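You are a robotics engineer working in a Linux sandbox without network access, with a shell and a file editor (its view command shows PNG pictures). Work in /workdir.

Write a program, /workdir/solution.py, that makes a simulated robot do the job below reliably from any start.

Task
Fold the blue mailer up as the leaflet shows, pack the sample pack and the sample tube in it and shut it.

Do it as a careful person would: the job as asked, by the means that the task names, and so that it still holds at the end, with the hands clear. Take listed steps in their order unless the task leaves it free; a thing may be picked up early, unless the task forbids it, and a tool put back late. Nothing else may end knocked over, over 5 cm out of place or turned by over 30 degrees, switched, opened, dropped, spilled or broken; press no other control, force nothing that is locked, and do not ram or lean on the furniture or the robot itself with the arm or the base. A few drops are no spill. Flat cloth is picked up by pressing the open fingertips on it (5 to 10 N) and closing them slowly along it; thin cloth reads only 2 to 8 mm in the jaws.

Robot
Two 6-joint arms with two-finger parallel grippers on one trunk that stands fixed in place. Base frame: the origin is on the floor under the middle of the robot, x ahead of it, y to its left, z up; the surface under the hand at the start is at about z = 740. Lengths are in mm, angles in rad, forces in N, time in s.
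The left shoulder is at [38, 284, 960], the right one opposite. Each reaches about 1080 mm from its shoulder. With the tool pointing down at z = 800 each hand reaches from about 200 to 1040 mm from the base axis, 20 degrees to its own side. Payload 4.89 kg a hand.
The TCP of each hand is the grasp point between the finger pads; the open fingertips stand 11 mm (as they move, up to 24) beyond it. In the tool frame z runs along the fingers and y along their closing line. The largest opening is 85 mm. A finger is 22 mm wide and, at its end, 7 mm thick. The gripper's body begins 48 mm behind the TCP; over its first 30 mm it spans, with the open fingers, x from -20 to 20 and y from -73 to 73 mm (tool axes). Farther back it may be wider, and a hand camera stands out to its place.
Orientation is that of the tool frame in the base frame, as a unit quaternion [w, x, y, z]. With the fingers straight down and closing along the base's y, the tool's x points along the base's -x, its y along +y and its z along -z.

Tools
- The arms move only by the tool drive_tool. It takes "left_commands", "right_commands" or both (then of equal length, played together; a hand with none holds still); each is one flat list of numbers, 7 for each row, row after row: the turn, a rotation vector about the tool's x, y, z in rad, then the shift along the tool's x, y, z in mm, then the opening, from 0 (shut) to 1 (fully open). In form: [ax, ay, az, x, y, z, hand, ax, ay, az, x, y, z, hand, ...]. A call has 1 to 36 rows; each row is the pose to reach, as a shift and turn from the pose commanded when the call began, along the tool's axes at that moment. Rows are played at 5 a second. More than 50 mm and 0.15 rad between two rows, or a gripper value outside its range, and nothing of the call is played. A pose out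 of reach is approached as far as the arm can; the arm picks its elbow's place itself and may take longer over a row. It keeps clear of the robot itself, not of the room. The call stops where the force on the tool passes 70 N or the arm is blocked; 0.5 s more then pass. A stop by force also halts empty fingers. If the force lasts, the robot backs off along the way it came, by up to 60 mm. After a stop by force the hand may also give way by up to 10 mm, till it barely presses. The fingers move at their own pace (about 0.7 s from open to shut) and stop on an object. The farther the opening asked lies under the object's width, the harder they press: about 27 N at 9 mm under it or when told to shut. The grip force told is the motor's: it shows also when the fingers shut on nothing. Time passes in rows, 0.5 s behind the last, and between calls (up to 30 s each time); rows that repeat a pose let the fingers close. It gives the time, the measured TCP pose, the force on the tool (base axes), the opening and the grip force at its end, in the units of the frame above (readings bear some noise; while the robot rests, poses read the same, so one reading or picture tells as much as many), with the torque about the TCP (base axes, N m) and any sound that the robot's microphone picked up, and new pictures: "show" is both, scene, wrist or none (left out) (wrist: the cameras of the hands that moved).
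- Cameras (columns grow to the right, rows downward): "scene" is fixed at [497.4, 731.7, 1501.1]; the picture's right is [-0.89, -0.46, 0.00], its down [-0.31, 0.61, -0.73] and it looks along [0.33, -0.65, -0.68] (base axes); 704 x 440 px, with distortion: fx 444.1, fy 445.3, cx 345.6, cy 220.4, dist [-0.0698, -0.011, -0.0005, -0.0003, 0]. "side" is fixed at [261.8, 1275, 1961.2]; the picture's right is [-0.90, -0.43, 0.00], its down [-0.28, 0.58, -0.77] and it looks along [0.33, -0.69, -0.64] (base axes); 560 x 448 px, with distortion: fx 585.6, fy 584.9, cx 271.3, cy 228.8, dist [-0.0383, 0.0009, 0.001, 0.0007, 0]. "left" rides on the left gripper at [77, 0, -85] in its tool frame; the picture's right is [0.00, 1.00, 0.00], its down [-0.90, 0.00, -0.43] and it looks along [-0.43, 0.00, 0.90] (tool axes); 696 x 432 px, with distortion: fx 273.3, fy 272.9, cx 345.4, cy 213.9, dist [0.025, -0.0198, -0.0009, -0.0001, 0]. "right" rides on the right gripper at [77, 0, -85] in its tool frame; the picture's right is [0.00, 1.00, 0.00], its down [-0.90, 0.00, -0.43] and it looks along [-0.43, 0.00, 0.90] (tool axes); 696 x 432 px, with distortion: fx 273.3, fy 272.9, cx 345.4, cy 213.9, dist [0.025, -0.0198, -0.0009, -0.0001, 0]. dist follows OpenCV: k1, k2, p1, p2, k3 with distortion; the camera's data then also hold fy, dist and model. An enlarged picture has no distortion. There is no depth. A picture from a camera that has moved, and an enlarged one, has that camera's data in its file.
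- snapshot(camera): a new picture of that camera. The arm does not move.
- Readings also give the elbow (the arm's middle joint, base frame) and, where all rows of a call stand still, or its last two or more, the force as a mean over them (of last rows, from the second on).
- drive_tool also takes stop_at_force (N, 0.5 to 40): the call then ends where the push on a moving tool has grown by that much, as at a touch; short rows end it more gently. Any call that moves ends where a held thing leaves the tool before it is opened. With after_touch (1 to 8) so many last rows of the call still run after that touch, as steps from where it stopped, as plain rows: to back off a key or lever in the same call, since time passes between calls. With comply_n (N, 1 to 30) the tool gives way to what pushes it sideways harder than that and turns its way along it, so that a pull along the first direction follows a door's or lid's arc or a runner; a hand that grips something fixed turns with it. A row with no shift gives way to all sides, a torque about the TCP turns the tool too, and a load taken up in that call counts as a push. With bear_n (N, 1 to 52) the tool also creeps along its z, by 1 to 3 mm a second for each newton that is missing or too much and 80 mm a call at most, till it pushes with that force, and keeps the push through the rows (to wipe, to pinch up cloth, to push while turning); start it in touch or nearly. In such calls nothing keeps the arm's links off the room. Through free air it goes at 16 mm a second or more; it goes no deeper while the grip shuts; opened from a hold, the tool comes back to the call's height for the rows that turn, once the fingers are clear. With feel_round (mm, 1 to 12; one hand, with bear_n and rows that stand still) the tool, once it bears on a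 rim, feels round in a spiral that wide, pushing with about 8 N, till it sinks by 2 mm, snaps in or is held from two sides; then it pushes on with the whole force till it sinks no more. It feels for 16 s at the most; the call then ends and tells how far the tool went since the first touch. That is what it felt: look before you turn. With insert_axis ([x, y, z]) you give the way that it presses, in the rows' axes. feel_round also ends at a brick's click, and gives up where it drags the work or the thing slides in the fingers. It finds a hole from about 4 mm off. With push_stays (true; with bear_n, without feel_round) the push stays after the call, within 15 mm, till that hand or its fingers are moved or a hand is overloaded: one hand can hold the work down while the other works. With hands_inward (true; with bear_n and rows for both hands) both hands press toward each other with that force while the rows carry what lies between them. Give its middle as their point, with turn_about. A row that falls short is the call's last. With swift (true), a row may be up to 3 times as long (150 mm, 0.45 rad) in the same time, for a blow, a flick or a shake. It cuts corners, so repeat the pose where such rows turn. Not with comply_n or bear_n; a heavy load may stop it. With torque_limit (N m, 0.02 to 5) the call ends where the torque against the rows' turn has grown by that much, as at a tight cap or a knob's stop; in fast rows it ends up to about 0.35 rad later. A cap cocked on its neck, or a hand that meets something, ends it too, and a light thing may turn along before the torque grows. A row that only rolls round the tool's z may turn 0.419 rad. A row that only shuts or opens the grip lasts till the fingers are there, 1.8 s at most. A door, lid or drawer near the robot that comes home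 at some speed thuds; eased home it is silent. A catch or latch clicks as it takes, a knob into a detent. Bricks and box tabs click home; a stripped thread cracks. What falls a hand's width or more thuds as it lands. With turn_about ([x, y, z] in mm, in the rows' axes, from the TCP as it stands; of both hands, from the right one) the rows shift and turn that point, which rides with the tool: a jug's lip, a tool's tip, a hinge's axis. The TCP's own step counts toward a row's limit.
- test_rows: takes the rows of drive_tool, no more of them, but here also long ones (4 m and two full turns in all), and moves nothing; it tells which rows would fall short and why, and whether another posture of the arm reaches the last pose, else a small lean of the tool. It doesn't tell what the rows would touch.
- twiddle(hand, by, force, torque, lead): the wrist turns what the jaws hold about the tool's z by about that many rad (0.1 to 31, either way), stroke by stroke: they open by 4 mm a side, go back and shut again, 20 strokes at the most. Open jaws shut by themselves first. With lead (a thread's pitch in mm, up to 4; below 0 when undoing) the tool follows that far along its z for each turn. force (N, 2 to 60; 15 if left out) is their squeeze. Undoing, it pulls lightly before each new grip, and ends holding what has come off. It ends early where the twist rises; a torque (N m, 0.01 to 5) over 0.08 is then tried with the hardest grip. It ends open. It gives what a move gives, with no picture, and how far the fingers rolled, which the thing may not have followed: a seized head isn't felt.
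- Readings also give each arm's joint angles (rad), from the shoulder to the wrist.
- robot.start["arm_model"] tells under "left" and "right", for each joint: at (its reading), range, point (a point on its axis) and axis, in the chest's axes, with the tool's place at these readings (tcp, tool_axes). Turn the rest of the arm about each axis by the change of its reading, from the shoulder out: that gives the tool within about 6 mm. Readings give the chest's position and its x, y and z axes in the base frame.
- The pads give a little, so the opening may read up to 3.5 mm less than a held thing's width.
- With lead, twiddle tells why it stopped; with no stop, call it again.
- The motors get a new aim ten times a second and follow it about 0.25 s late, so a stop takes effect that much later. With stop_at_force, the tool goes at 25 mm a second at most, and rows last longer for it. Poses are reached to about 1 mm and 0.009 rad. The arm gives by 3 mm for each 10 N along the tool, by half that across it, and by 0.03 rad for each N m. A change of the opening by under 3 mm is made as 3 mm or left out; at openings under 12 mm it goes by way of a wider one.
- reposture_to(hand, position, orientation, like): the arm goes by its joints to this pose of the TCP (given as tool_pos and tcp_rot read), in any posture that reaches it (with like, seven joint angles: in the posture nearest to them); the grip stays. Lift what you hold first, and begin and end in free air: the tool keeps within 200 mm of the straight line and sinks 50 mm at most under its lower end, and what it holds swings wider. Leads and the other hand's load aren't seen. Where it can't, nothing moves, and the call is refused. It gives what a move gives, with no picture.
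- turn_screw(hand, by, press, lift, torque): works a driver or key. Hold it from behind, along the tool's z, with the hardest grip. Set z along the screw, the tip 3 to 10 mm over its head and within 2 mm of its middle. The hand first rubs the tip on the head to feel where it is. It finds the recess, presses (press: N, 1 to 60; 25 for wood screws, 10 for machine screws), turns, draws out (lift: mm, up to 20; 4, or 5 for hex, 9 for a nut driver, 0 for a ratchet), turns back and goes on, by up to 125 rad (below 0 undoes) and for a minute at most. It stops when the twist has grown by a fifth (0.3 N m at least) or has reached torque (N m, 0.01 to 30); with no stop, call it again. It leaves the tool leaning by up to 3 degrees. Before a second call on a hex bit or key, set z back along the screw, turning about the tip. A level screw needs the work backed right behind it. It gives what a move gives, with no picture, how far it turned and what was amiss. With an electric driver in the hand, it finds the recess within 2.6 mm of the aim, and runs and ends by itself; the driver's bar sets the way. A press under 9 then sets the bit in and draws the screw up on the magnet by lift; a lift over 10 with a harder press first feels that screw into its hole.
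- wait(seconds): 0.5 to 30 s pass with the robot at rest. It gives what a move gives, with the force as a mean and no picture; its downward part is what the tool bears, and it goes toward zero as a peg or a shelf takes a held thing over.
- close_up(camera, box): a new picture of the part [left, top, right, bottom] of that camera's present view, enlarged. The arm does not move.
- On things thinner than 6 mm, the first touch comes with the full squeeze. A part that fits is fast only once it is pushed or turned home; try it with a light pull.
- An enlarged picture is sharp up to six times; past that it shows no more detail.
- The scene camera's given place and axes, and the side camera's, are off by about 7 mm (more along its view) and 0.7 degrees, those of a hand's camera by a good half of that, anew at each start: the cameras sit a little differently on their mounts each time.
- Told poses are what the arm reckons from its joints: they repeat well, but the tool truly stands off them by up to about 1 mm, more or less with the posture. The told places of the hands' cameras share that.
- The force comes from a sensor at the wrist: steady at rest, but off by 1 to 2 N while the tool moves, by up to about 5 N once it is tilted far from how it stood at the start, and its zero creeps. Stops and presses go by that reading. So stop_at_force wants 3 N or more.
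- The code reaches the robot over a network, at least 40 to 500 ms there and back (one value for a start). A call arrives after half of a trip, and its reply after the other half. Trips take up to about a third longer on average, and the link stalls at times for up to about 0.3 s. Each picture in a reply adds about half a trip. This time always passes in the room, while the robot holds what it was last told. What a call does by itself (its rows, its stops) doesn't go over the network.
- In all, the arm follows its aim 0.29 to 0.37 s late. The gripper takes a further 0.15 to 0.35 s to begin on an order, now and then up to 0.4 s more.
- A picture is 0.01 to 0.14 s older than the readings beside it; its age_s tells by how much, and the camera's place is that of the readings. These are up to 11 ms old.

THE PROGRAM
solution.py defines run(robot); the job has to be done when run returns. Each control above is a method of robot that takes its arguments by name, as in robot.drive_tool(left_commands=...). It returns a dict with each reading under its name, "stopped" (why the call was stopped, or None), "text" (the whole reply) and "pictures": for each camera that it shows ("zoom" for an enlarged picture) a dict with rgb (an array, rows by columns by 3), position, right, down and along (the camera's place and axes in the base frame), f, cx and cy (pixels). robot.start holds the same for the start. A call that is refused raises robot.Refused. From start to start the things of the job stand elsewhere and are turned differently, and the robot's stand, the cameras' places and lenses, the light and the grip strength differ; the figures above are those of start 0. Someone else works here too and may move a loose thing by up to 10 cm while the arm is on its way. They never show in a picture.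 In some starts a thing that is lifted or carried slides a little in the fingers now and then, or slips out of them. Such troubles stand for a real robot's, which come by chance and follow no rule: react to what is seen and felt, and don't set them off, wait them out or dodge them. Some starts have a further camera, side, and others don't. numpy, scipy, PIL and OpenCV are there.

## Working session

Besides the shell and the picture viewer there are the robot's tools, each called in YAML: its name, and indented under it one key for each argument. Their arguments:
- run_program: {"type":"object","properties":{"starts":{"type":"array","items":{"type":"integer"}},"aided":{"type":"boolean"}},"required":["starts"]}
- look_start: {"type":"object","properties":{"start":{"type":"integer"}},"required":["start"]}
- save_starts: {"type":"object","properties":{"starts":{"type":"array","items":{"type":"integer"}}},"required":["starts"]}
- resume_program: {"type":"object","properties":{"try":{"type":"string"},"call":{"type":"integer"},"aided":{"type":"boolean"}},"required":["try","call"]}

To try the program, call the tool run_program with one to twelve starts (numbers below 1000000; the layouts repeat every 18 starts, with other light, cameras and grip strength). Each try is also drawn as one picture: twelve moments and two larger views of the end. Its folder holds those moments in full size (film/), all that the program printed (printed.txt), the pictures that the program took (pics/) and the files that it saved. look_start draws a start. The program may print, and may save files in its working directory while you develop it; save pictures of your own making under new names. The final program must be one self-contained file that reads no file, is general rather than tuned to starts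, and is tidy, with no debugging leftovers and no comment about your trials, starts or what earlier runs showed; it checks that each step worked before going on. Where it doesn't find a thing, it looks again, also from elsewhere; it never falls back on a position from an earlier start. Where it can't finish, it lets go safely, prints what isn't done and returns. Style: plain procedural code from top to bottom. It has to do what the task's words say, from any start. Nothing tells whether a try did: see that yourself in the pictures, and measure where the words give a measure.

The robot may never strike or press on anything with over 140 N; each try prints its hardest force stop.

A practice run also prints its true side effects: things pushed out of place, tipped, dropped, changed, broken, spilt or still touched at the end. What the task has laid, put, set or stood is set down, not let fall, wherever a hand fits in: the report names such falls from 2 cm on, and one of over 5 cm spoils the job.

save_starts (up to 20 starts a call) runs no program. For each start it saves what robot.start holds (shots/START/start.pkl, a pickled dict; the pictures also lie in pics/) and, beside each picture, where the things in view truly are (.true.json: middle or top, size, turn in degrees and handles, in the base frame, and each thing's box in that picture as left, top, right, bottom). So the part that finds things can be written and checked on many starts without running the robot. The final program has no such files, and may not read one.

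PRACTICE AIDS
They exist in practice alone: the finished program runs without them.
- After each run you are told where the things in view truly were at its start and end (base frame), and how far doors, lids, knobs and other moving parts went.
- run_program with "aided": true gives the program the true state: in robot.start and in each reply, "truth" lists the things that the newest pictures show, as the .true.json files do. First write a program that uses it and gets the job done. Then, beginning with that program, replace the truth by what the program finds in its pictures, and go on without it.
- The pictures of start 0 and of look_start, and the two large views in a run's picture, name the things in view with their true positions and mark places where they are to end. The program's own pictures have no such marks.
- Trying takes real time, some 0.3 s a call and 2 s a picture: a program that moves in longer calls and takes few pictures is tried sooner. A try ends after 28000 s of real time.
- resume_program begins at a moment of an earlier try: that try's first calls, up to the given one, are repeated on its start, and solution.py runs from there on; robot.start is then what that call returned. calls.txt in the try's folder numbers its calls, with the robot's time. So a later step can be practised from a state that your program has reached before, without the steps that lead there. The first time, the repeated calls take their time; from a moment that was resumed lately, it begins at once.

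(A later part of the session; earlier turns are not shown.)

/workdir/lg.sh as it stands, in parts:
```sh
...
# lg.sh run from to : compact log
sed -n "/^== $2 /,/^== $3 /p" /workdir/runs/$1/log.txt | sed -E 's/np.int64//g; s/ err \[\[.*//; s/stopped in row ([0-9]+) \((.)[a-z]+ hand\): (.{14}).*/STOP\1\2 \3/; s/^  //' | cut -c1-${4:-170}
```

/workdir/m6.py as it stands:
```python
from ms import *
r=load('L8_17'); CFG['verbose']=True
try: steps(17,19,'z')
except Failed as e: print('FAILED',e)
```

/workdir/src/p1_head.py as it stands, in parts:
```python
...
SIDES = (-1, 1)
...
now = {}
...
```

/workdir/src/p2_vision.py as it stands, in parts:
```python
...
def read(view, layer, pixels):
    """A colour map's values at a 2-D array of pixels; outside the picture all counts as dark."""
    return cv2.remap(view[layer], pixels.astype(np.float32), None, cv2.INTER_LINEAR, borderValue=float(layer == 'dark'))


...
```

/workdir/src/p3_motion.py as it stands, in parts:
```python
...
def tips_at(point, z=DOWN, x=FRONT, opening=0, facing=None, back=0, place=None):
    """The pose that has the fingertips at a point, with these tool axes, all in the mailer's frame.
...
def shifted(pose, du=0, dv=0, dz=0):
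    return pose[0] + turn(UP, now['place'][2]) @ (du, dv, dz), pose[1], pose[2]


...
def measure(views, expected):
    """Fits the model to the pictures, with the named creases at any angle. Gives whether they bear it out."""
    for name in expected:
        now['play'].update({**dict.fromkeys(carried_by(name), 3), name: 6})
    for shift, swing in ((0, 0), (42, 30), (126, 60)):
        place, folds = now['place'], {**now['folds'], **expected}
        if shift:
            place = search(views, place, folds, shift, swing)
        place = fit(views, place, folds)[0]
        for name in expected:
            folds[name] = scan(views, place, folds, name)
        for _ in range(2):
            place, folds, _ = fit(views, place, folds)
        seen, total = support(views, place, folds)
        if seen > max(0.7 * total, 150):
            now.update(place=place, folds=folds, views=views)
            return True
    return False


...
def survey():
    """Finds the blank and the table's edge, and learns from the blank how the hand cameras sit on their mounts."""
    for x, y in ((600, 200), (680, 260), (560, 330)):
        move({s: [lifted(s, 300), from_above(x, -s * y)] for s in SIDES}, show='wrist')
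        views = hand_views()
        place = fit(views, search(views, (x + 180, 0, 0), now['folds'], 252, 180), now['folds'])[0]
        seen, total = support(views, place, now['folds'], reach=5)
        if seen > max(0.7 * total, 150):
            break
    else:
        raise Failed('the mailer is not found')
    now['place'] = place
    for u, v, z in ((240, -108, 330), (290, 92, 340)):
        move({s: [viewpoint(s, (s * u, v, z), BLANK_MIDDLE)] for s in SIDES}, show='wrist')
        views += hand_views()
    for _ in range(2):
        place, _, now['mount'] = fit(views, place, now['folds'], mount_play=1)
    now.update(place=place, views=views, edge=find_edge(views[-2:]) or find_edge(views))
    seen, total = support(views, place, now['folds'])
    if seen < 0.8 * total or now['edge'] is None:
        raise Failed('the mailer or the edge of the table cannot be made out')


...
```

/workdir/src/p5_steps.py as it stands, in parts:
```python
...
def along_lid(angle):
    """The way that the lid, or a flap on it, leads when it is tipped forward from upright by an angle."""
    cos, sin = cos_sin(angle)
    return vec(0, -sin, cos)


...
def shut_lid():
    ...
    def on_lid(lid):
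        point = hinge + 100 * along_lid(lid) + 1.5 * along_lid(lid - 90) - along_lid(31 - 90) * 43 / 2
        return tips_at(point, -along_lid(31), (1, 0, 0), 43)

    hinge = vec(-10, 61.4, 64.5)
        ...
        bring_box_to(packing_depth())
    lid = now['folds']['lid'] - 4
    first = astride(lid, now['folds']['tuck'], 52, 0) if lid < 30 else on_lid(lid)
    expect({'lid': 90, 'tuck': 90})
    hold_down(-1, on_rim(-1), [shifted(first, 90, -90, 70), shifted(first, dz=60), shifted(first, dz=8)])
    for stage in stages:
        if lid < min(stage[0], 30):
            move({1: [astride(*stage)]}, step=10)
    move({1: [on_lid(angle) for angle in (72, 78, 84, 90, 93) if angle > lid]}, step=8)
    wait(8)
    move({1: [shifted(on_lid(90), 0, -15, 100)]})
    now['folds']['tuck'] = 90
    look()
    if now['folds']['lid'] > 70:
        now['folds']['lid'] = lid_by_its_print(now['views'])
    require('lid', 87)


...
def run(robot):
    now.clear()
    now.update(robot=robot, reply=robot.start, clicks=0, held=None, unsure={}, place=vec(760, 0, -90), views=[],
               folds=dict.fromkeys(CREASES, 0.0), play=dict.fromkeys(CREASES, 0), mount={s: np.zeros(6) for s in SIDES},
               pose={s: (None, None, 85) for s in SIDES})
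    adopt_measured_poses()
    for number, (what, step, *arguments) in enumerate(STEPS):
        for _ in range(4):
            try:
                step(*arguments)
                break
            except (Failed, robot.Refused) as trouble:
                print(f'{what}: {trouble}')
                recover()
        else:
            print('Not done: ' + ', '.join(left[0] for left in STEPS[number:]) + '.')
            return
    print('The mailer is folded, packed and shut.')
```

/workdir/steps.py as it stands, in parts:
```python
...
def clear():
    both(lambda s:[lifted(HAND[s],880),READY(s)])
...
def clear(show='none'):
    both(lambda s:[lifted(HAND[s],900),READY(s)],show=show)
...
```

```bash
cd /workdir && python - <<'E'
def sub(f,a,b,n=1):
    s=open(f).read(); assert s.count(a)==n,(f,a,s.count(a)); open(f,'w').write(s.replace(a,b))
p3,p5='src/p3_motion.py','src/p5_steps.py'
sub(p5,'''        point = hinge + 100 * along_lid(lid) + 1.5 * along_lid(lid - 90) - along_lid(31 - 90) * 43 / 2
        return tips_at(point, -along_lid(31), (1, 0, 0), 43)
''','''        """The back finger stays on its spot of the lid, and the hand rolls about it to lift the front finger clear."""
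        slope = np.interp(lid, (68, 72, 78, 84, 90), (31, 22, 10, 0, -6))
        point = hinge + 84 * along_lid(lid) + 1.5 * along_lid(lid - 90) - along_lid(slope - 90) * 43 / 2
        return tips_at(point, -along_lid(slope), (1, 0, 0), 43)
''')
sub(p5,"shifted(on_lid(90), 0, -15, 100)","shifted(on_lid(90), dz=100)")
sub(p5,"if angle > lid]}, step=8)","if angle > lid]}, step=8, swing=0.08)")
sub(p3,'''        if seen > max(0.7 * total, 150):
            break
    else:''','''        if seen > max(0.45 * total, 130):
            break
    else:''')
sub(p3,'''    for x, y in ((600, 200), (680, 260), (560, 330)):
''','''    now['mount'] = {s: np.zeros(6) for s in SIDES}
    for x, y in ((600, 200), (680, 260), (560, 330)):
''')
sub(p5,", mount={s: np.zeros(6) for s in SIDES},",",")
E
grep -n "now.update(robot" -A3 src/p5_steps.py; python m6.py | sed -E 's/ (base|bw|lbe|lfe|rbe|rfe)-(pack|tube|liw|lwt|rwt|low|row|riw):[0-9.]+//g; s/L.pad-lwt:[0-9]+//g' | cut -c1-160 | tail -7; grep -h "^SUPPORT 5" runs/03[14]_*/log.txt | sed -E 's/np.int64//g' | awk -F'[(), ]+' '{printf "%.2f(%d) ", $3/$4, $3}'; grep -h "^edge" -A1 runs/03[14]_*/log.txt | tr -d '\n' | sed -E 's/edge/\n/g; s/array//g; s/([0-9]\.[0-9])[0-9]+/\1/g; s/ +/ /g' | cut -c1-120
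```

```text
472:    now.update(robot=robot, reply=robot.start, clicks=0, held=None, unsure={}, place=vec(760, 0, -90), views=[],
473-               folds=dict.fromkeys(CREASES, 0.0), play=dict.fromkeys(CREASES, 0),
474-               pose={s: (None, None, 85) for s in SIDES})
475-    adopt_measured_poses()
408.4   19 shut_lid:1218: [715, 0] -90 lid=70 |   Rapad-tf:5
409.3   20 shut_lid:1218: [715, 0] -90 lid=74 tf=98 |   Rapad-tf:4
412.0   21 shut_lid:1219: [715, 0] -90 lid=97 tf=82 |   Rapad-tf:4 Rbpad-lid:7 base-tf:3 fw-tf:3
420.0   22 shut_lid:1220: [715, 0] -90  |   Rbpad-lid:4 base-tf:2 fw-tf:2
421.1   23 shut_lid:1221: [715, 0] -90  |   fw-tf:1.5
423.6   24 look:605: [715, -1] -90 bw=87 lid=94 tf=85 | fw-tf:2
423.6 look: [715, -1] -90  | 
0.92(467) 0.88(453) 0.97(492) 0.98(481) 0.86(431) 0.84(418) 0.88(437) 0.89(455) 0.97(470) 0.95(478) 0.97(489) 0.81(411) 0.80(401) 0.89(455) 0.96(477) 0.86(435) 0.95(453) 0.87(425) 0.64(321) 0.68(315) 0.65(273) 0.66(331) 0.71(329) 0.76(367) 
 632.0 {-1: ([-6.0, -0.7, -4.5 , 0.0, 0.1, -0.0]), 1: ([ 2.7, -0.1, -3.1 , 0.0, -0.1,--
 582.7 {-1: ([ 0.6, -2.1 , -2.2, 0.1, 0.2, -0.4]), 1: ([ 3.5, -2.0, 12.7, 0.4, 0.1,--
 629.7 {-1: ([ 0.2, 1.6 , 12.9, -0.4, -0.4, 0.0]), 1: ([-1.5, -0.1, 0.0 , -0.6, 0.0,--
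 581.0 {-1: ([-3.8, 1.8, 2.9, -0.1, 0.3, 0.1]), 1: ([-1.2, 5.3, -2.0, 0.1, -0.0 ,--
 581.8 {-1: ([-0.9, 5.5, 0.3, 0.0, 0.2, 0.0]), 1: ([ 0.4, 0.8, -8.3, 0.2, 0.1,--
 580.3 {-1: ([ 2.2e-01, 3.0e+00, -6.1e+00, 2.2e-01, -3.7e-03, -2.8e-01]), 1: ([ 5.2, -0.0, -4.7, -0.5, 0.3,--
 580.7 {-1: ([-0.5, 3.9, 7.7, -0.1, -0.3, 0.3]), 1: ([-1.8, -1.9, -4.2, 0.0, 0.3 ,--
 581.4 {-1: ([ 3.5, -0.8, 6.0, -0.1, 0.0, -0.0]), 1: ([ 2.7, -0.9, -1.6, 0.0, -0.3,--
 581.2 {-1: ([ 1.2, 0.7, -0.7, 0.0, -0.2 , -0.1]), 1: ([-1.4, -0.0, -1.1, 0.0, 0.2,--
 632.6 {-1: ([ 2.0, 2.1 , -0.7, -0.0, -0.1, -0.1]), 1: ([ 2.1 , -1.1, -4.9, 0.3 , -0.2,--
 581.2 {-1: ([-0.9, -0.0, 0.2, -0.1, 0.0 , 0.6]), 1: ([-0.9, -4.7, -2.8, -0.0, 0.0,--
 580.8 {-1: ([-1.8, 0.8, -3.0, 0.2, 0.4, -0.2]), 1: ([ 5.5e+00, -1.0e+00, -8.3e+00, -7.7e-01,--
 581.5 {-1: ([-3.8, 0.4, -5.2 , 0.0, -0.1, 0.0]), 1: ([-2.5, 6.9, -0.8, -0.1, -0.2,--
 581.4 {-1: ([ 3.8e+00, -9.3e-01, 6.1e+00, -1.6e-01, -4.9e-03, -4.1e-02]), 1: ([ 3.0, -1.3, -1.7, 0.0 , -0.4,--
 581.2 {-1: ([-3.6, 2.8, -4.6, -0.3, 0.2, -0.0]), 1: ([ 0.6, 4.6 , 5.7, 0.1, -0.5,--
 581.0 {-1: ([-1.3 , 0.1, -9.4, -0.0, 0.6, 0.3]), 1: ([-0.0 , 1.8, 2.0, -0.4, 0.0,--
 581.2 {-1: ([-1.3, -3.6, -7.7 , 0.1, 0.0, 0.0]), 1: ([ 1.6, 2.3, -0.2, 0.1, 0.0,--
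 582.7 {-1: ([-2.2, -2.3, 5.5, 0.2, 0.6, -0.3]), 1: ([ -0.8, 3.3, -11.0, -0.1,--
 582.2 {-1: ([ 2.3, -1.8, 5.9, 0.1, 0.6, -0.0]), 1: ([-5.0, 4.1, -4.4, -0.5, 0.3,--
 581.5 {-1: ([ 0.7, -3.3 , -4.0 , 0.3, 0.2, -0.1]), 1: ([ 1.3e+00, 1.4e+00, -9.3e+00, 7.8e-03,
numpy/lib/_function_base_impl.py:3063: RuntimeWarning: invalid value encountered in divide
  return c / c
Traceback (most recent call last):
  File "/workdir/m6.py", line 3, in <module>
    try: steps(17,19,'z')
         ~~~~~^^^^^^^^^^^
  File "/workdir/ms.py", line 38, in steps
    what,f,*args=STEPS[i]; print('==',i,what); (survey if i==0 else f)(*args); now['views']=[0]; save(f'{tag}{i+1}')
                                               ~~~~~~~~~~~~~~~~~~~~~~~^^^^^^^
  File "sol", line 1225, in shut_lid
  File "sol", line 398, in lid_by_its_print
  File "sol", line 395, in likeness
IndexError: invalid index to scalar variable.
```

```bash
cd /workdir && ls && cat mk.sh && wc -l src/*.py
```

```text
__pycache__
a0.py
a1.py
a2.py
a3.py
a4.py
a5.py
cmd.pkl
kin.py
lg.sh
lg2.sh
lib.py
m1.py
m2.py
m3.py
m4.py
m5.py
m6.py
mk.sh
ms.py
mysim.py
pics
q4.py
real.py
runs
shots
solution.py
src
start0
states
steps.py
t.py
tmp1.py
vis.py
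vt.py
vt2.py
vt3.py
vt4.py
vt5.py
vt6.py
#!/bin/bash
# mk.sh [dev [extra python]]
cd /workdir; cat src/p?_*.py > solution.py
if [ "$1" = dev ]; then cat src/dev_tail.py >> solution.py; echo "$2" >> solution.py; fi
python -c "import ast;ast.parse(open('solution.py').read())"; wc -l solution.py
   79 src/dev_tail.py
  147 src/p1_head.py
  251 src/p2_vision.py
  252 src/p3_motion.py
  146 src/p4_items.py
  487 src/p5_steps.py
 1362 total
```

```bash
cd /workdir && cat src/p1_head.py src/p2*.py
```

```text
"""Folds the blue mailer, packs the sample tube and the sample pack in it and shuts it.

The mailer's frame: u to its right, v toward its lid, z up from the table, origin under the middle of its base.
A side s is -1 (left) or +1 (right), for hands and for parts of the mailer alike. Angles are in degrees.
Card springs back to about half of what it was bent, so flaps that must stay up are bent well past upright.
"""
import re
from itertools import combinations_with_replacement

import cv2
import numpy as np
from scipy.spatial import cKDTree
from scipy.spatial.transform import Rotation

HAND = {-1: 'left', 1: 'right'}
SIDES = (-1, 1)
TABLE = 740.0
UP = (0, 0, 1)
DOWN = (0, 0, -1)
FRONT = (0, -1, 0)
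CAMERA_ON_TOOL = (77, 0, -85)
CARRY = 16
EAR_UP = 60
BLANK_MIDDLE = (0, 62, 0)

# How far behind the table's edge the base lies: while the front wall overhangs it, and while the side flaps do.
FOLDING, OVERHANGING = 80, 20

# Fingertips in two opposite notches of the flat blank's outline cage it.
CORNER_PAIRS = [((-170.5, 70), (170.5, -70)), ((-170.5, -70), (170.5, 70)),
                ((-170.5, -70), (104.5, 245)), ((-104.5, 245), (170.5, -70))]

# For each thing to pack: its size; the size, depth and height of its coloured part; how high and how tightly it is
# gripped; and the fingertips' place and lean where it is let go in the box.
PACK, TUBE = 'sample pack', 'sample tube'
ITEMS = {TUBE: dict(length=136, width=26, colour=(120, 22), flanks=(3, 11), seen_at=12,
                    grip=4, squeeze=6, berth=(8, 33, 15), lean=25),
         PACK: dict(length=85, width=52, colour=(85, 52), flanks=(17, 17), seen_at=10,
                    grip=9, squeeze=5, berth=(20, -13, 24), lean=0)}

# What is known at the moment: the last reply, each hand's commanded pose, the mailer's pose and folds, and so on.
now = {}


class Failed(Exception):
    """A step did not do what it should."""


# ---------------------------------------------------------------- geometry

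def vec(*values):
    return np.array(values, float)


def unit(v):
    return np.asarray(v, float) / np.linalg.norm(v)


def cos_sin(degrees):
    return np.cos(np.radians(degrees)), np.sin(np.radians(degrees))


def wrap(degrees):
    return (degrees + 180) % 360 - 180


def turn(axis, degrees):
    return Rotation.from_rotvec(np.asarray(axis, float) * np.radians(degrees)).as_matrix()


def axes(z, x):
    """The rotation with this z axis and an x axis as near to x as can be."""
    z = unit(z)
    x = unit(x - z * (z @ x))
    return np.column_stack([x, np.cross(z, x), z])


def to_base(points, place=None):
    """From the mailer's frame, as it lies at place = (x, y, yaw), to the base frame."""
    x, y, yaw = now['place'] if place is None else place
    return np.asarray(points, float) @ turn(UP, yaw).T + (x, y, TABLE)


def to_mailer(points, place=None):
    x, y, yaw = now['place'] if place is None else place
    return (np.asarray(points, float) - (x, y, TABLE)) @ turn(UP, yaw)


def rectangle(u0, u1, v0, v1):
    return [(u0, v0), (u1, v0), (u1, v1), (u0, v1)]


def make_panels():
    """The flat blank: for each panel its parent, a point of its crease, the way it leads off, and its outline."""
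    ear = [(100, 64.5), (154, 65), (158, 68), (158, 106), (135, 120), (100, 122)]
    wing = [(92, 126), (102, 127), (112, 133), (127, 149), (146, 180), (146, 217), (92, 237)]
    half_tuck = [(87.5, 244), (87.5, 281), (84.8, 291), (77.5, 298.3), (67.5, 301)]
    table = [('base', None, (0, 0), (0, 0), rectangle(-103.2, 103.2, -61.4, 61.4)),
             ('front wall', 'base', (0, -61.4), (0, -1), rectangle(-100.5, 100.5, -124.4, -61.4)),
             ('back wall', 'base', (0, 61.4), (0, 1), rectangle(-100.5, 100.5, 61.4, 124.4)),
             ('lid', 'back wall', (0, 124.4), (0, 1), rectangle(-92, 92, 124.4, 244)),
             ('tuck', 'lid', (0, 244), (0, 1), half_tuck + [(-u, v) for u, v in half_tuck[::-1]])]
    for s in SIDES:
        side = HAND[s] + ' '
        for name, parent, crease, outline in (
                ('front ear', 'front wall', 100, [(u, -v) for u, v in ear]),
                ('back ear', 'back wall', 100, ear),
                ('wing', 'lid', 92, wing),
                ('outer wall', 'base', 103.2, rectangle(103.2, 166.4, -62, 62)),
                ('wall top', side + 'outer wall', 166.4, rectangle(166.4, 173, -58, 58)),
                ('inner wall', side + 'wall top', 173, [(173, -58), (235, -55), (235, 55), (173, 58)])):
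            table.append((side + name, parent, (s * crease, 0), (s, 0), [(s * u, v) for u, v in outline]))
    panels = {}
    for name, parent, pivot, way, outline in table:
        corners = np.array(outline, float)
        along = np.roll(corners, -1, 0) - corners
        normals = along[:, ::-1] * (1, -1) / np.linalg.norm(along, axis=1)[:, None]
        normals *= np.sign(((corners - corners.mean(0)) * normals).sum(1))[:, None]
        rim = [(*(a + d * f), *n) for a, d, n in zip(corners, along, normals)
               for count in [int(np.linalg.norm(d) / 6)] for f in (np.arange(count) + 0.5) / max(count, 1)]
        panels[name] = dict(parent=parent, pivot=vec(*pivot, 0), axis=vec(way[1], -way[0], 0),
                            corners=corners, normals=normals, rim=np.array(rim))
    for name, panel in panels.items():
        beyond = panel['rim'][:, :2] + 0.3 * panel['rim'][:, 2:]
        joined = [covers(other, beyond) for key, other in panels.items() if name == other['parent'] or key == panel['parent']]
        panel['cut'] = ~np.any(joined, 0)
    return panels


def covers(panel, points):
    """Which of these points of the flat blank lie on the panel."""
    return (points @ panel['normals'].T <= (panel['corners'] * panel['normals']).sum(1) + 0.6).all(1)


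def panel_poses(place, folds):
    """For each panel the rotation and shift that take its flat coordinates to the base frame."""
    poses = {'base': (turn(UP, place[2]), vec(place[0], place[1], TABLE + 1.5))}
    for name, panel in PANELS.items():
        if panel['parent']:
            rotation, origin = poses[panel['parent']]
            folded = rotation @ turn(panel['axis'], folds[name])
            poses[name] = (folded, origin + (rotation - folded) @ panel['pivot'])
    return poses


PANELS = make_panels()
CREASES = [name for name in PANELS if name != 'base']


# ---------------------------------------------------------------- seeing

def make_view(side, picture):
    """A hand camera's picture with its colour maps."""
    red, green, blue = cv2.GaussianBlur(picture['rgb'].astype(np.float32), (0, 0), 0.6).transpose(2, 0, 1)
    purity = np.where(blue > green, (blue - red) / (blue + red + 20), 0)
    dark = (np.maximum(np.maximum(red, green), blue) < 52) & (green - red < 14) & (purity < 0.4)
    maps = {'purity': purity, 'blueness': blue - (red + green) / 2, 'dark': dark,
            'grey': np.minimum(np.minimum(red, green), blue),
            PACK: (green - blue > 0.35 * green + 15) & (red > 0.95 * green) & (red < 1.5 * green),
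            TUBE: (red - green > 0.11 * red + 6) & (green - blue < 0.9 * (red - green)) & (blue < 1.1 * green + 5)}
    return dict(picture, side=side, **{name: values.astype(np.float32) for name, values in maps.items()})


def camera(view, mount=None):
    """The camera's place and axes (columns: right, down, along), corrected for how it sits on its mount."""
    mount = now['mount'][view['side']] if mount is None else mount
    told = np.column_stack([view['right'], view['down'], view['along']])
    return view['position'] + told @ mount[:3], told @ turn(mount[3:], 1)


def project(view, points, mount=None):
    position, rotation = camera(view, mount)
    local = (points - position) @ rotation
    depth = np.maximum(local[..., 2], 1e-3)
    x, y = local[..., 0] / depth, local[..., 1] / depth
    k1, k2, p1, p2, k3 = view.get('dist', np.zeros(5))
    r2 = np.minimum(x * x + y * y, 2.5)
    scale = 1 + r2 * (k1 + r2 * (k2 + r2 * k3))
    x, y = x * scale + 2 * p1 * x * y + p2 * (r2 + 2 * x * x), y * scale + p1 * (r2 + 2 * y * y) + 2 * p2 * x * y
    return np.clip(np.stack([view['f'] * x + view['cx'], view.get('fy', view['f']) * y + view['cy']], -1), -9e3, 9e3)


def read(view, layer, pixels):
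    """A colour map's values at a 2-D array of pixels; outside the picture all counts as dark."""
    return cv2.remap(view[layer], pixels.astype(np.float32), None, cv2.INTER_LINEAR, borderValue=float(layer == 'dark'))


def hidden_by(poses, eye, points):
    """For the ray to each point and each panel: the share of the way at which they meet (inf if they don't)."""
    shares = []
    for name, (rotation, origin) in poses.items():
        start, way = (eye - origin) @ rotation, (points - eye) @ rotation
        share = -start[2] / np.where(np.abs(way[:, 2]) < 1e-9, 1e-9, way[:, 2])
        hit = (share > 0) & covers(PANELS[name], start[:2] + share[:, None] * way[:, :2])
        shares.append(np.where(hit, share, np.inf))
    return np.array(shares)


def visible_edges(view, poses, mount=None):
    """Points where the blue should end in this view: on the outline, and on cut edges that face the camera.

    Gives their panels' numbers, their flat coordinates, their places and a step outward from each.
    """
    eye = camera(view, mount)[0]
    parts = []
    for number, (name, (rotation, origin)) in enumerate(poses.items()):
        rim = PANELS[name]['rim']
        facing = unit(eye - origin - rotation[:, :2] @ rim[:, :2].mean(0)) @ rotation[:, 2]
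        flat = np.column_stack([rim[:, :2], np.full(len(rim), 1.5 * np.sign(facing))])
        parts.append((np.full(len(rim), number), flat, flat @ rotation.T + origin, rim[:, 2:] @ rotation[:, :2].T,
                      np.cross(rim[:, 2:] @ rotation[:, :2].T, rotation[:, 2]), PANELS[name]['cut'],
                      np.full(len(rim), abs(facing) > 0.15)))
    number, flat, points, outward, tangent, cut, broad = (np.concatenate(part) for part in zip(*parts))
    ray = (points - eye) / np.linalg.norm(points - eye, axis=1)[:, None]
    step = np.cross(ray, tangent)
    step *= (np.sign((step * outward).sum(1)) / (np.linalg.norm(step, axis=1) + 1e-9))[:, None]
    on_outline = np.all([np.isinf(hidden_by(poses, eye, points + far * step)).all(0) for far in (2.2, 5)], 0)
    in_front = (hidden_by(poses, eye, points) > 0.995).all(0) & (hidden_by(poses, eye, points + 3 * step) > 1.03).all(0)
    keep = broad & (on_outline | (cut & in_front & ((outward * ray).sum(1) < -0.35)))
    return number[keep], flat[keep], points[keep], step[keep]


def match_edges(view, points, step, reach, mount=None):
    """Looks across each edge, reach pixels to either side, for the nearest place where the blue ends.

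    Gives the pixels found, the directions looked along, whether one was found and whether one could have been.
    """
    pixels = project(view, points, mount)
    across = project(view, points + step, mount) - pixels
    across /= np.linalg.norm(across, axis=1)[:, None] + 1e-9
    offsets = np.arange(-reach - 3, reach + 3.1, 0.5)
    lines = pixels[:, None] + offsets[:, None] * across[:, None]
    blueness, purity, dark = (read(view, layer, lines) for layer in ('blueness', 'purity', 'dark'))
    at = np.arange(6, len(offsets) - 6)
    before, fall, after = (blueness[:, at + k - 1] - blueness[:, at + k + 1] for k in (-1, 0, 1))
    beyond = np.min([purity[:, at + k] for k in range(1, 6)], 0)
    good = ((fall > 7) & (fall >= before) & (fall > after) & (purity[:, at - 5] > 0.27)
            & (beyond < 0.6 * purity[:, at - 5]) & (dark[:, at + 6] < 0.5))
    best = np.argmin(np.where(good, np.abs(offsets[at]), np.inf), 1)
    pick = np.arange(len(pixels)), best
    fine = 0.25 * (after[pick] - before[pick]) / np.maximum(2 * fall[pick] - before[pick] - after[pick], 1e-6)
    found = pixels + (offsets[at][best] + fine)[:, None] * across
    middle = len(offsets) // 2
    return found, across, good[pick], dark[:, middle - 6:middle + 7].max(1) < 0.5


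def support(views, place, folds, reach=2):
    """How many edge points of the model the pictures bear out, and how many they could."""
    poses = panel_poses(place, folds)
    seen = total = 0
    for view in views:
        _, _, points, step = visible_edges(view, poses)
        if len(points):
            _, _, found, free = match_edges(view, points, step, reach)
            seen, total = seen + (found & free).sum(), total + free.sum()
    return seen, total


def fit(views, place, folds, mount_play=0.0):
    """Moves the model, its folds and (with mount_play) the cameras till its edges lie on those in the pictures."""
    def unpack(x):
        return panel_poses(x[:3], dict(zip(CREASES, x[3:-12]))), {-1: x[-12:-6], 1: x[-6:]}

    def misses(x):
        poses, mounts = unpack(x)
        rotations, origins = (np.array(part) for part in zip(*poses.values()))
        return np.concatenate([((project(view, np.einsum('nij,nj->ni', rotations[number], flat) + origins[number],
                                         mounts[view['side']]) - found) * across).sum(1)
                               for view, number, flat, found, across in matches])

    prior = np.r_[place, [folds[name] for name in CREASES], now['mount'][-1], now['mount'][1]]
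    play = np.r_[30, 30, 10, [now['play'][name] for name in CREASES], np.tile([4, 4, 4, 0.4, 0.4, 0.4], 2) * mount_play]
    free = np.flatnonzero(play)
    x = prior.copy()
    for reach in (14, 9, 6, 4, 3, 2):
        poses, mounts = unpack(x)
        matches = []
        for view in views:
            number, flat, points, step = visible_edges(view, poses, mounts[view['side']])
            if len(points):
                found, across, ok, _ = match_edges(view, points, step, reach, mounts[view['side']])
                matches.append((view, number[ok], flat[ok], found[ok], across[ok]))
        if sum(len(match[1]) for match in matches) < 20:
            break
        miss = misses(x)
        slopes = np.column_stack([(misses(x + 0.01 * np.eye(len(x))[i]) - miss) / 0.01 for i in free])
        change = np.zeros(len(free))
        for _ in range(5):
            weight = 0.5 / (1 + ((miss + slopes @ change) / (0.3 * reach)) ** 2)
            change = -np.linalg.solve(slopes.T * weight @ slopes + np.diag(play[free] ** -2.0),
                                      slopes.T * weight @ miss + (x - prior)[free] / play[free] ** 2)
        x[free] += change
    return x[:3], dict(zip(CREASES, x[3:-12])), unpack(x)[1]


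def search(views, place, folds, shift, swing):
    """The rough pose, within shift mm and swing degrees of place, at which the model covers the blue best."""
    poses = panel_poses((0, 0, 0), folds)
    inside, rims = [], []
    for name, (rotation, origin) in poses.items():
        rim = PANELS[name]['rim'][::4]
        inside.append((rim[:, :2] - 3 * rim[:, 2:]) @ rotation[:, :2].T + origin)
        rims.append((rim[:, :2] + 14 * rim[:, 2:]) @ rotation[:, :2].T + origin)
    inside, rims = np.concatenate(inside), np.concatenate(rims)
    steps = np.arange(-shift, shift + 1, 14)
    shifts = np.array([(place[0] + dx, place[1] + dy, 0) for dx in steps for dy in steps])
    best = (-np.inf, place)
    for yaw in place[2] + np.arange(-swing, swing + 1, 7.5):
        score = np.zeros(len(shifts))
        spin = turn(UP, yaw)
        for view in views:
            eye = (camera(view)[0] - (place[0], place[1], 0)) @ spin
            outside = rims[np.isinf(hidden_by(poses, eye, rims)).all(0)]
            for points, sign in ((inside, 1), (outside, -1)):
                pixels = project(view, shifts[:, None] + points @ spin.T)
                is_blue = read(view, 'purity', pixels) > 0.27
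                score += sign * ((2 * is_blue - 1) * (1 - read(view, 'dark', pixels))).sum(1)
        if score.max() > best[0]:
            best = (score.max(), vec(*shifts[score.argmax(), :2], wrap(yaw)))
    return best[1]


def carried_by(crease):
    carried = [crease]
    for name in CREASES:
        if PANELS[name]['parent'] in carried:
            carried.append(name)
    return carried


def scan(views, place, folds, crease):
    """The angle of one crease that the pictures bear out best."""
    angles = np.arange(-9, 118, 3.0)
    seen, total = np.transpose([support(views, place, {**folds, crease: angle}, 4) for angle in angles])
    return angles[np.argmax(seen - 2 * (total - seen) - 0.12 * np.abs(angles - folds[crease]))]


def ground(centre, span, spacing, height):
    """A level square grid of points about a centre, at a height over the table."""
    steps = np.arange(-span, span + 0.1, spacing)
    return np.dstack([*np.meshgrid(centre[0] + steps, centre[1] + steps), np.full((len(steps),) * 2, TABLE + height)])


def find_edge(views):
    """The x of the table's near edge, from cameras that stand over the table; None if it is not seen."""
    points = ground((640, 0), 330, 1, 0)[::6, 180:480]
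    found = []
    for view in views:
        pixels = project(view, points)
        grey = read(view, 'grey', pixels)
        unseen = (read(view, 'purity', pixels) > 0.27) | (pixels < 0).any(2) | (pixels > view['rgb'].shape[1::-1]).any(2)
        rise = np.where(cv2.dilate(unseen.astype(np.uint8), np.ones((1, 15)))[:, 2:-2], 0, grey[:, 4:] - grey[:, :-4])
        found.extend(points[0, 2 + rise.argmax(1), 0][rise.max(1) > 35])
    found = np.array(found)
    agreeing = max((found[np.abs(found - x) < 3] for x in found), key=len, default=[])
    return agreeing.mean() if len(agreeing) >= 30 else None


def find_item(views, name, centre, span, lifted=0):
    """Where the pack or the tube is, as (x, y, yaw), within span of centre; None if it is not seen whole."""
    item = ITEMS[name]
    points = ground(centre, span, 1.5, lifted + item['seen_at'])
    sightings = []
    for view in views:
        mask = (read(view, name, project(view, points)) > 0.5).astype(np.uint8)
        mask = cv2.morphologyEx(cv2.morphologyEx(mask, cv2.MORPH_CLOSE, np.ones((9, 9))), cv2.MORPH_OPEN, np.ones((3, 3)))
        patches = sorted(cv2.findContours(mask, cv2.RETR_EXTERNAL, cv2.CHAIN_APPROX_NONE)[0], key=len)[-6:]
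        # Glare may cut the colour in two, so pairs of patches are tried as well.
        for first, second in combinations_with_replacement(patches, 2):
            columns, rows = np.concatenate([first, second])[:, 0].T
            (x, y), (length, width), yaw = cv2.minAreaRect(points[rows, columns, :2].astype(np.float32))
            area = cv2.contourArea(first) + (0 if second is first else cv2.contourArea(second))
            if width > length:
                length, width, yaw = width, length, yaw + 90
            ray = (vec(x, y, points[0, 0, 2]) - camera(view)[0]) @ turn(UP, yaw)
            slant = np.abs(ray[:2] / ray[2])
            excess = vec(length, width) - item['colour'] - item['flanks'] * slant
            if abs(excess[0]) < 11 and -11 < excess[1] < (45 if lifted else 11) and 1.5 ** 2 * area > 0.4 * length * width:
                sightings.append((np.linalg.norm(ray) + 20 * np.abs(excess).sum() * (second is not first), x, y, yaw))
    return vec(*min(sightings)[1:]) if sightings else None


def coloured_share(views, name, place, half_length, half_width, height):
    """The share of a level rectangle about a place that shows the colour of the pack or the tube."""
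    u, v = np.meshgrid(np.linspace(-half_length, half_length, 60), np.linspace(-half_width, half_width, 40))
    points = to_base(np.dstack([u, v, np.full(u.shape, height)]), place)
    return max(read(view, name, project(view, points)).mean() for view in views)


def lid_by_its_print(views):
    """A nearly shut lid hardly shows in the outline; this is the angle at which its print looks alike from both hands."""
    def likeness(angle):
        cos, sin = cos_sin(angle)
        points = to_base(np.dstack([u, 61.4 - radius * sin, 66 + radius * cos]))
        return np.corrcoef([read(view, 'grey', project(view, points)).ravel() for view in views])[0, 1]

    u, radius = np.meshgrid(np.arange(-80, 81), np.arange(15, 106))
    return max(range(66, 97), key=likeness)
```

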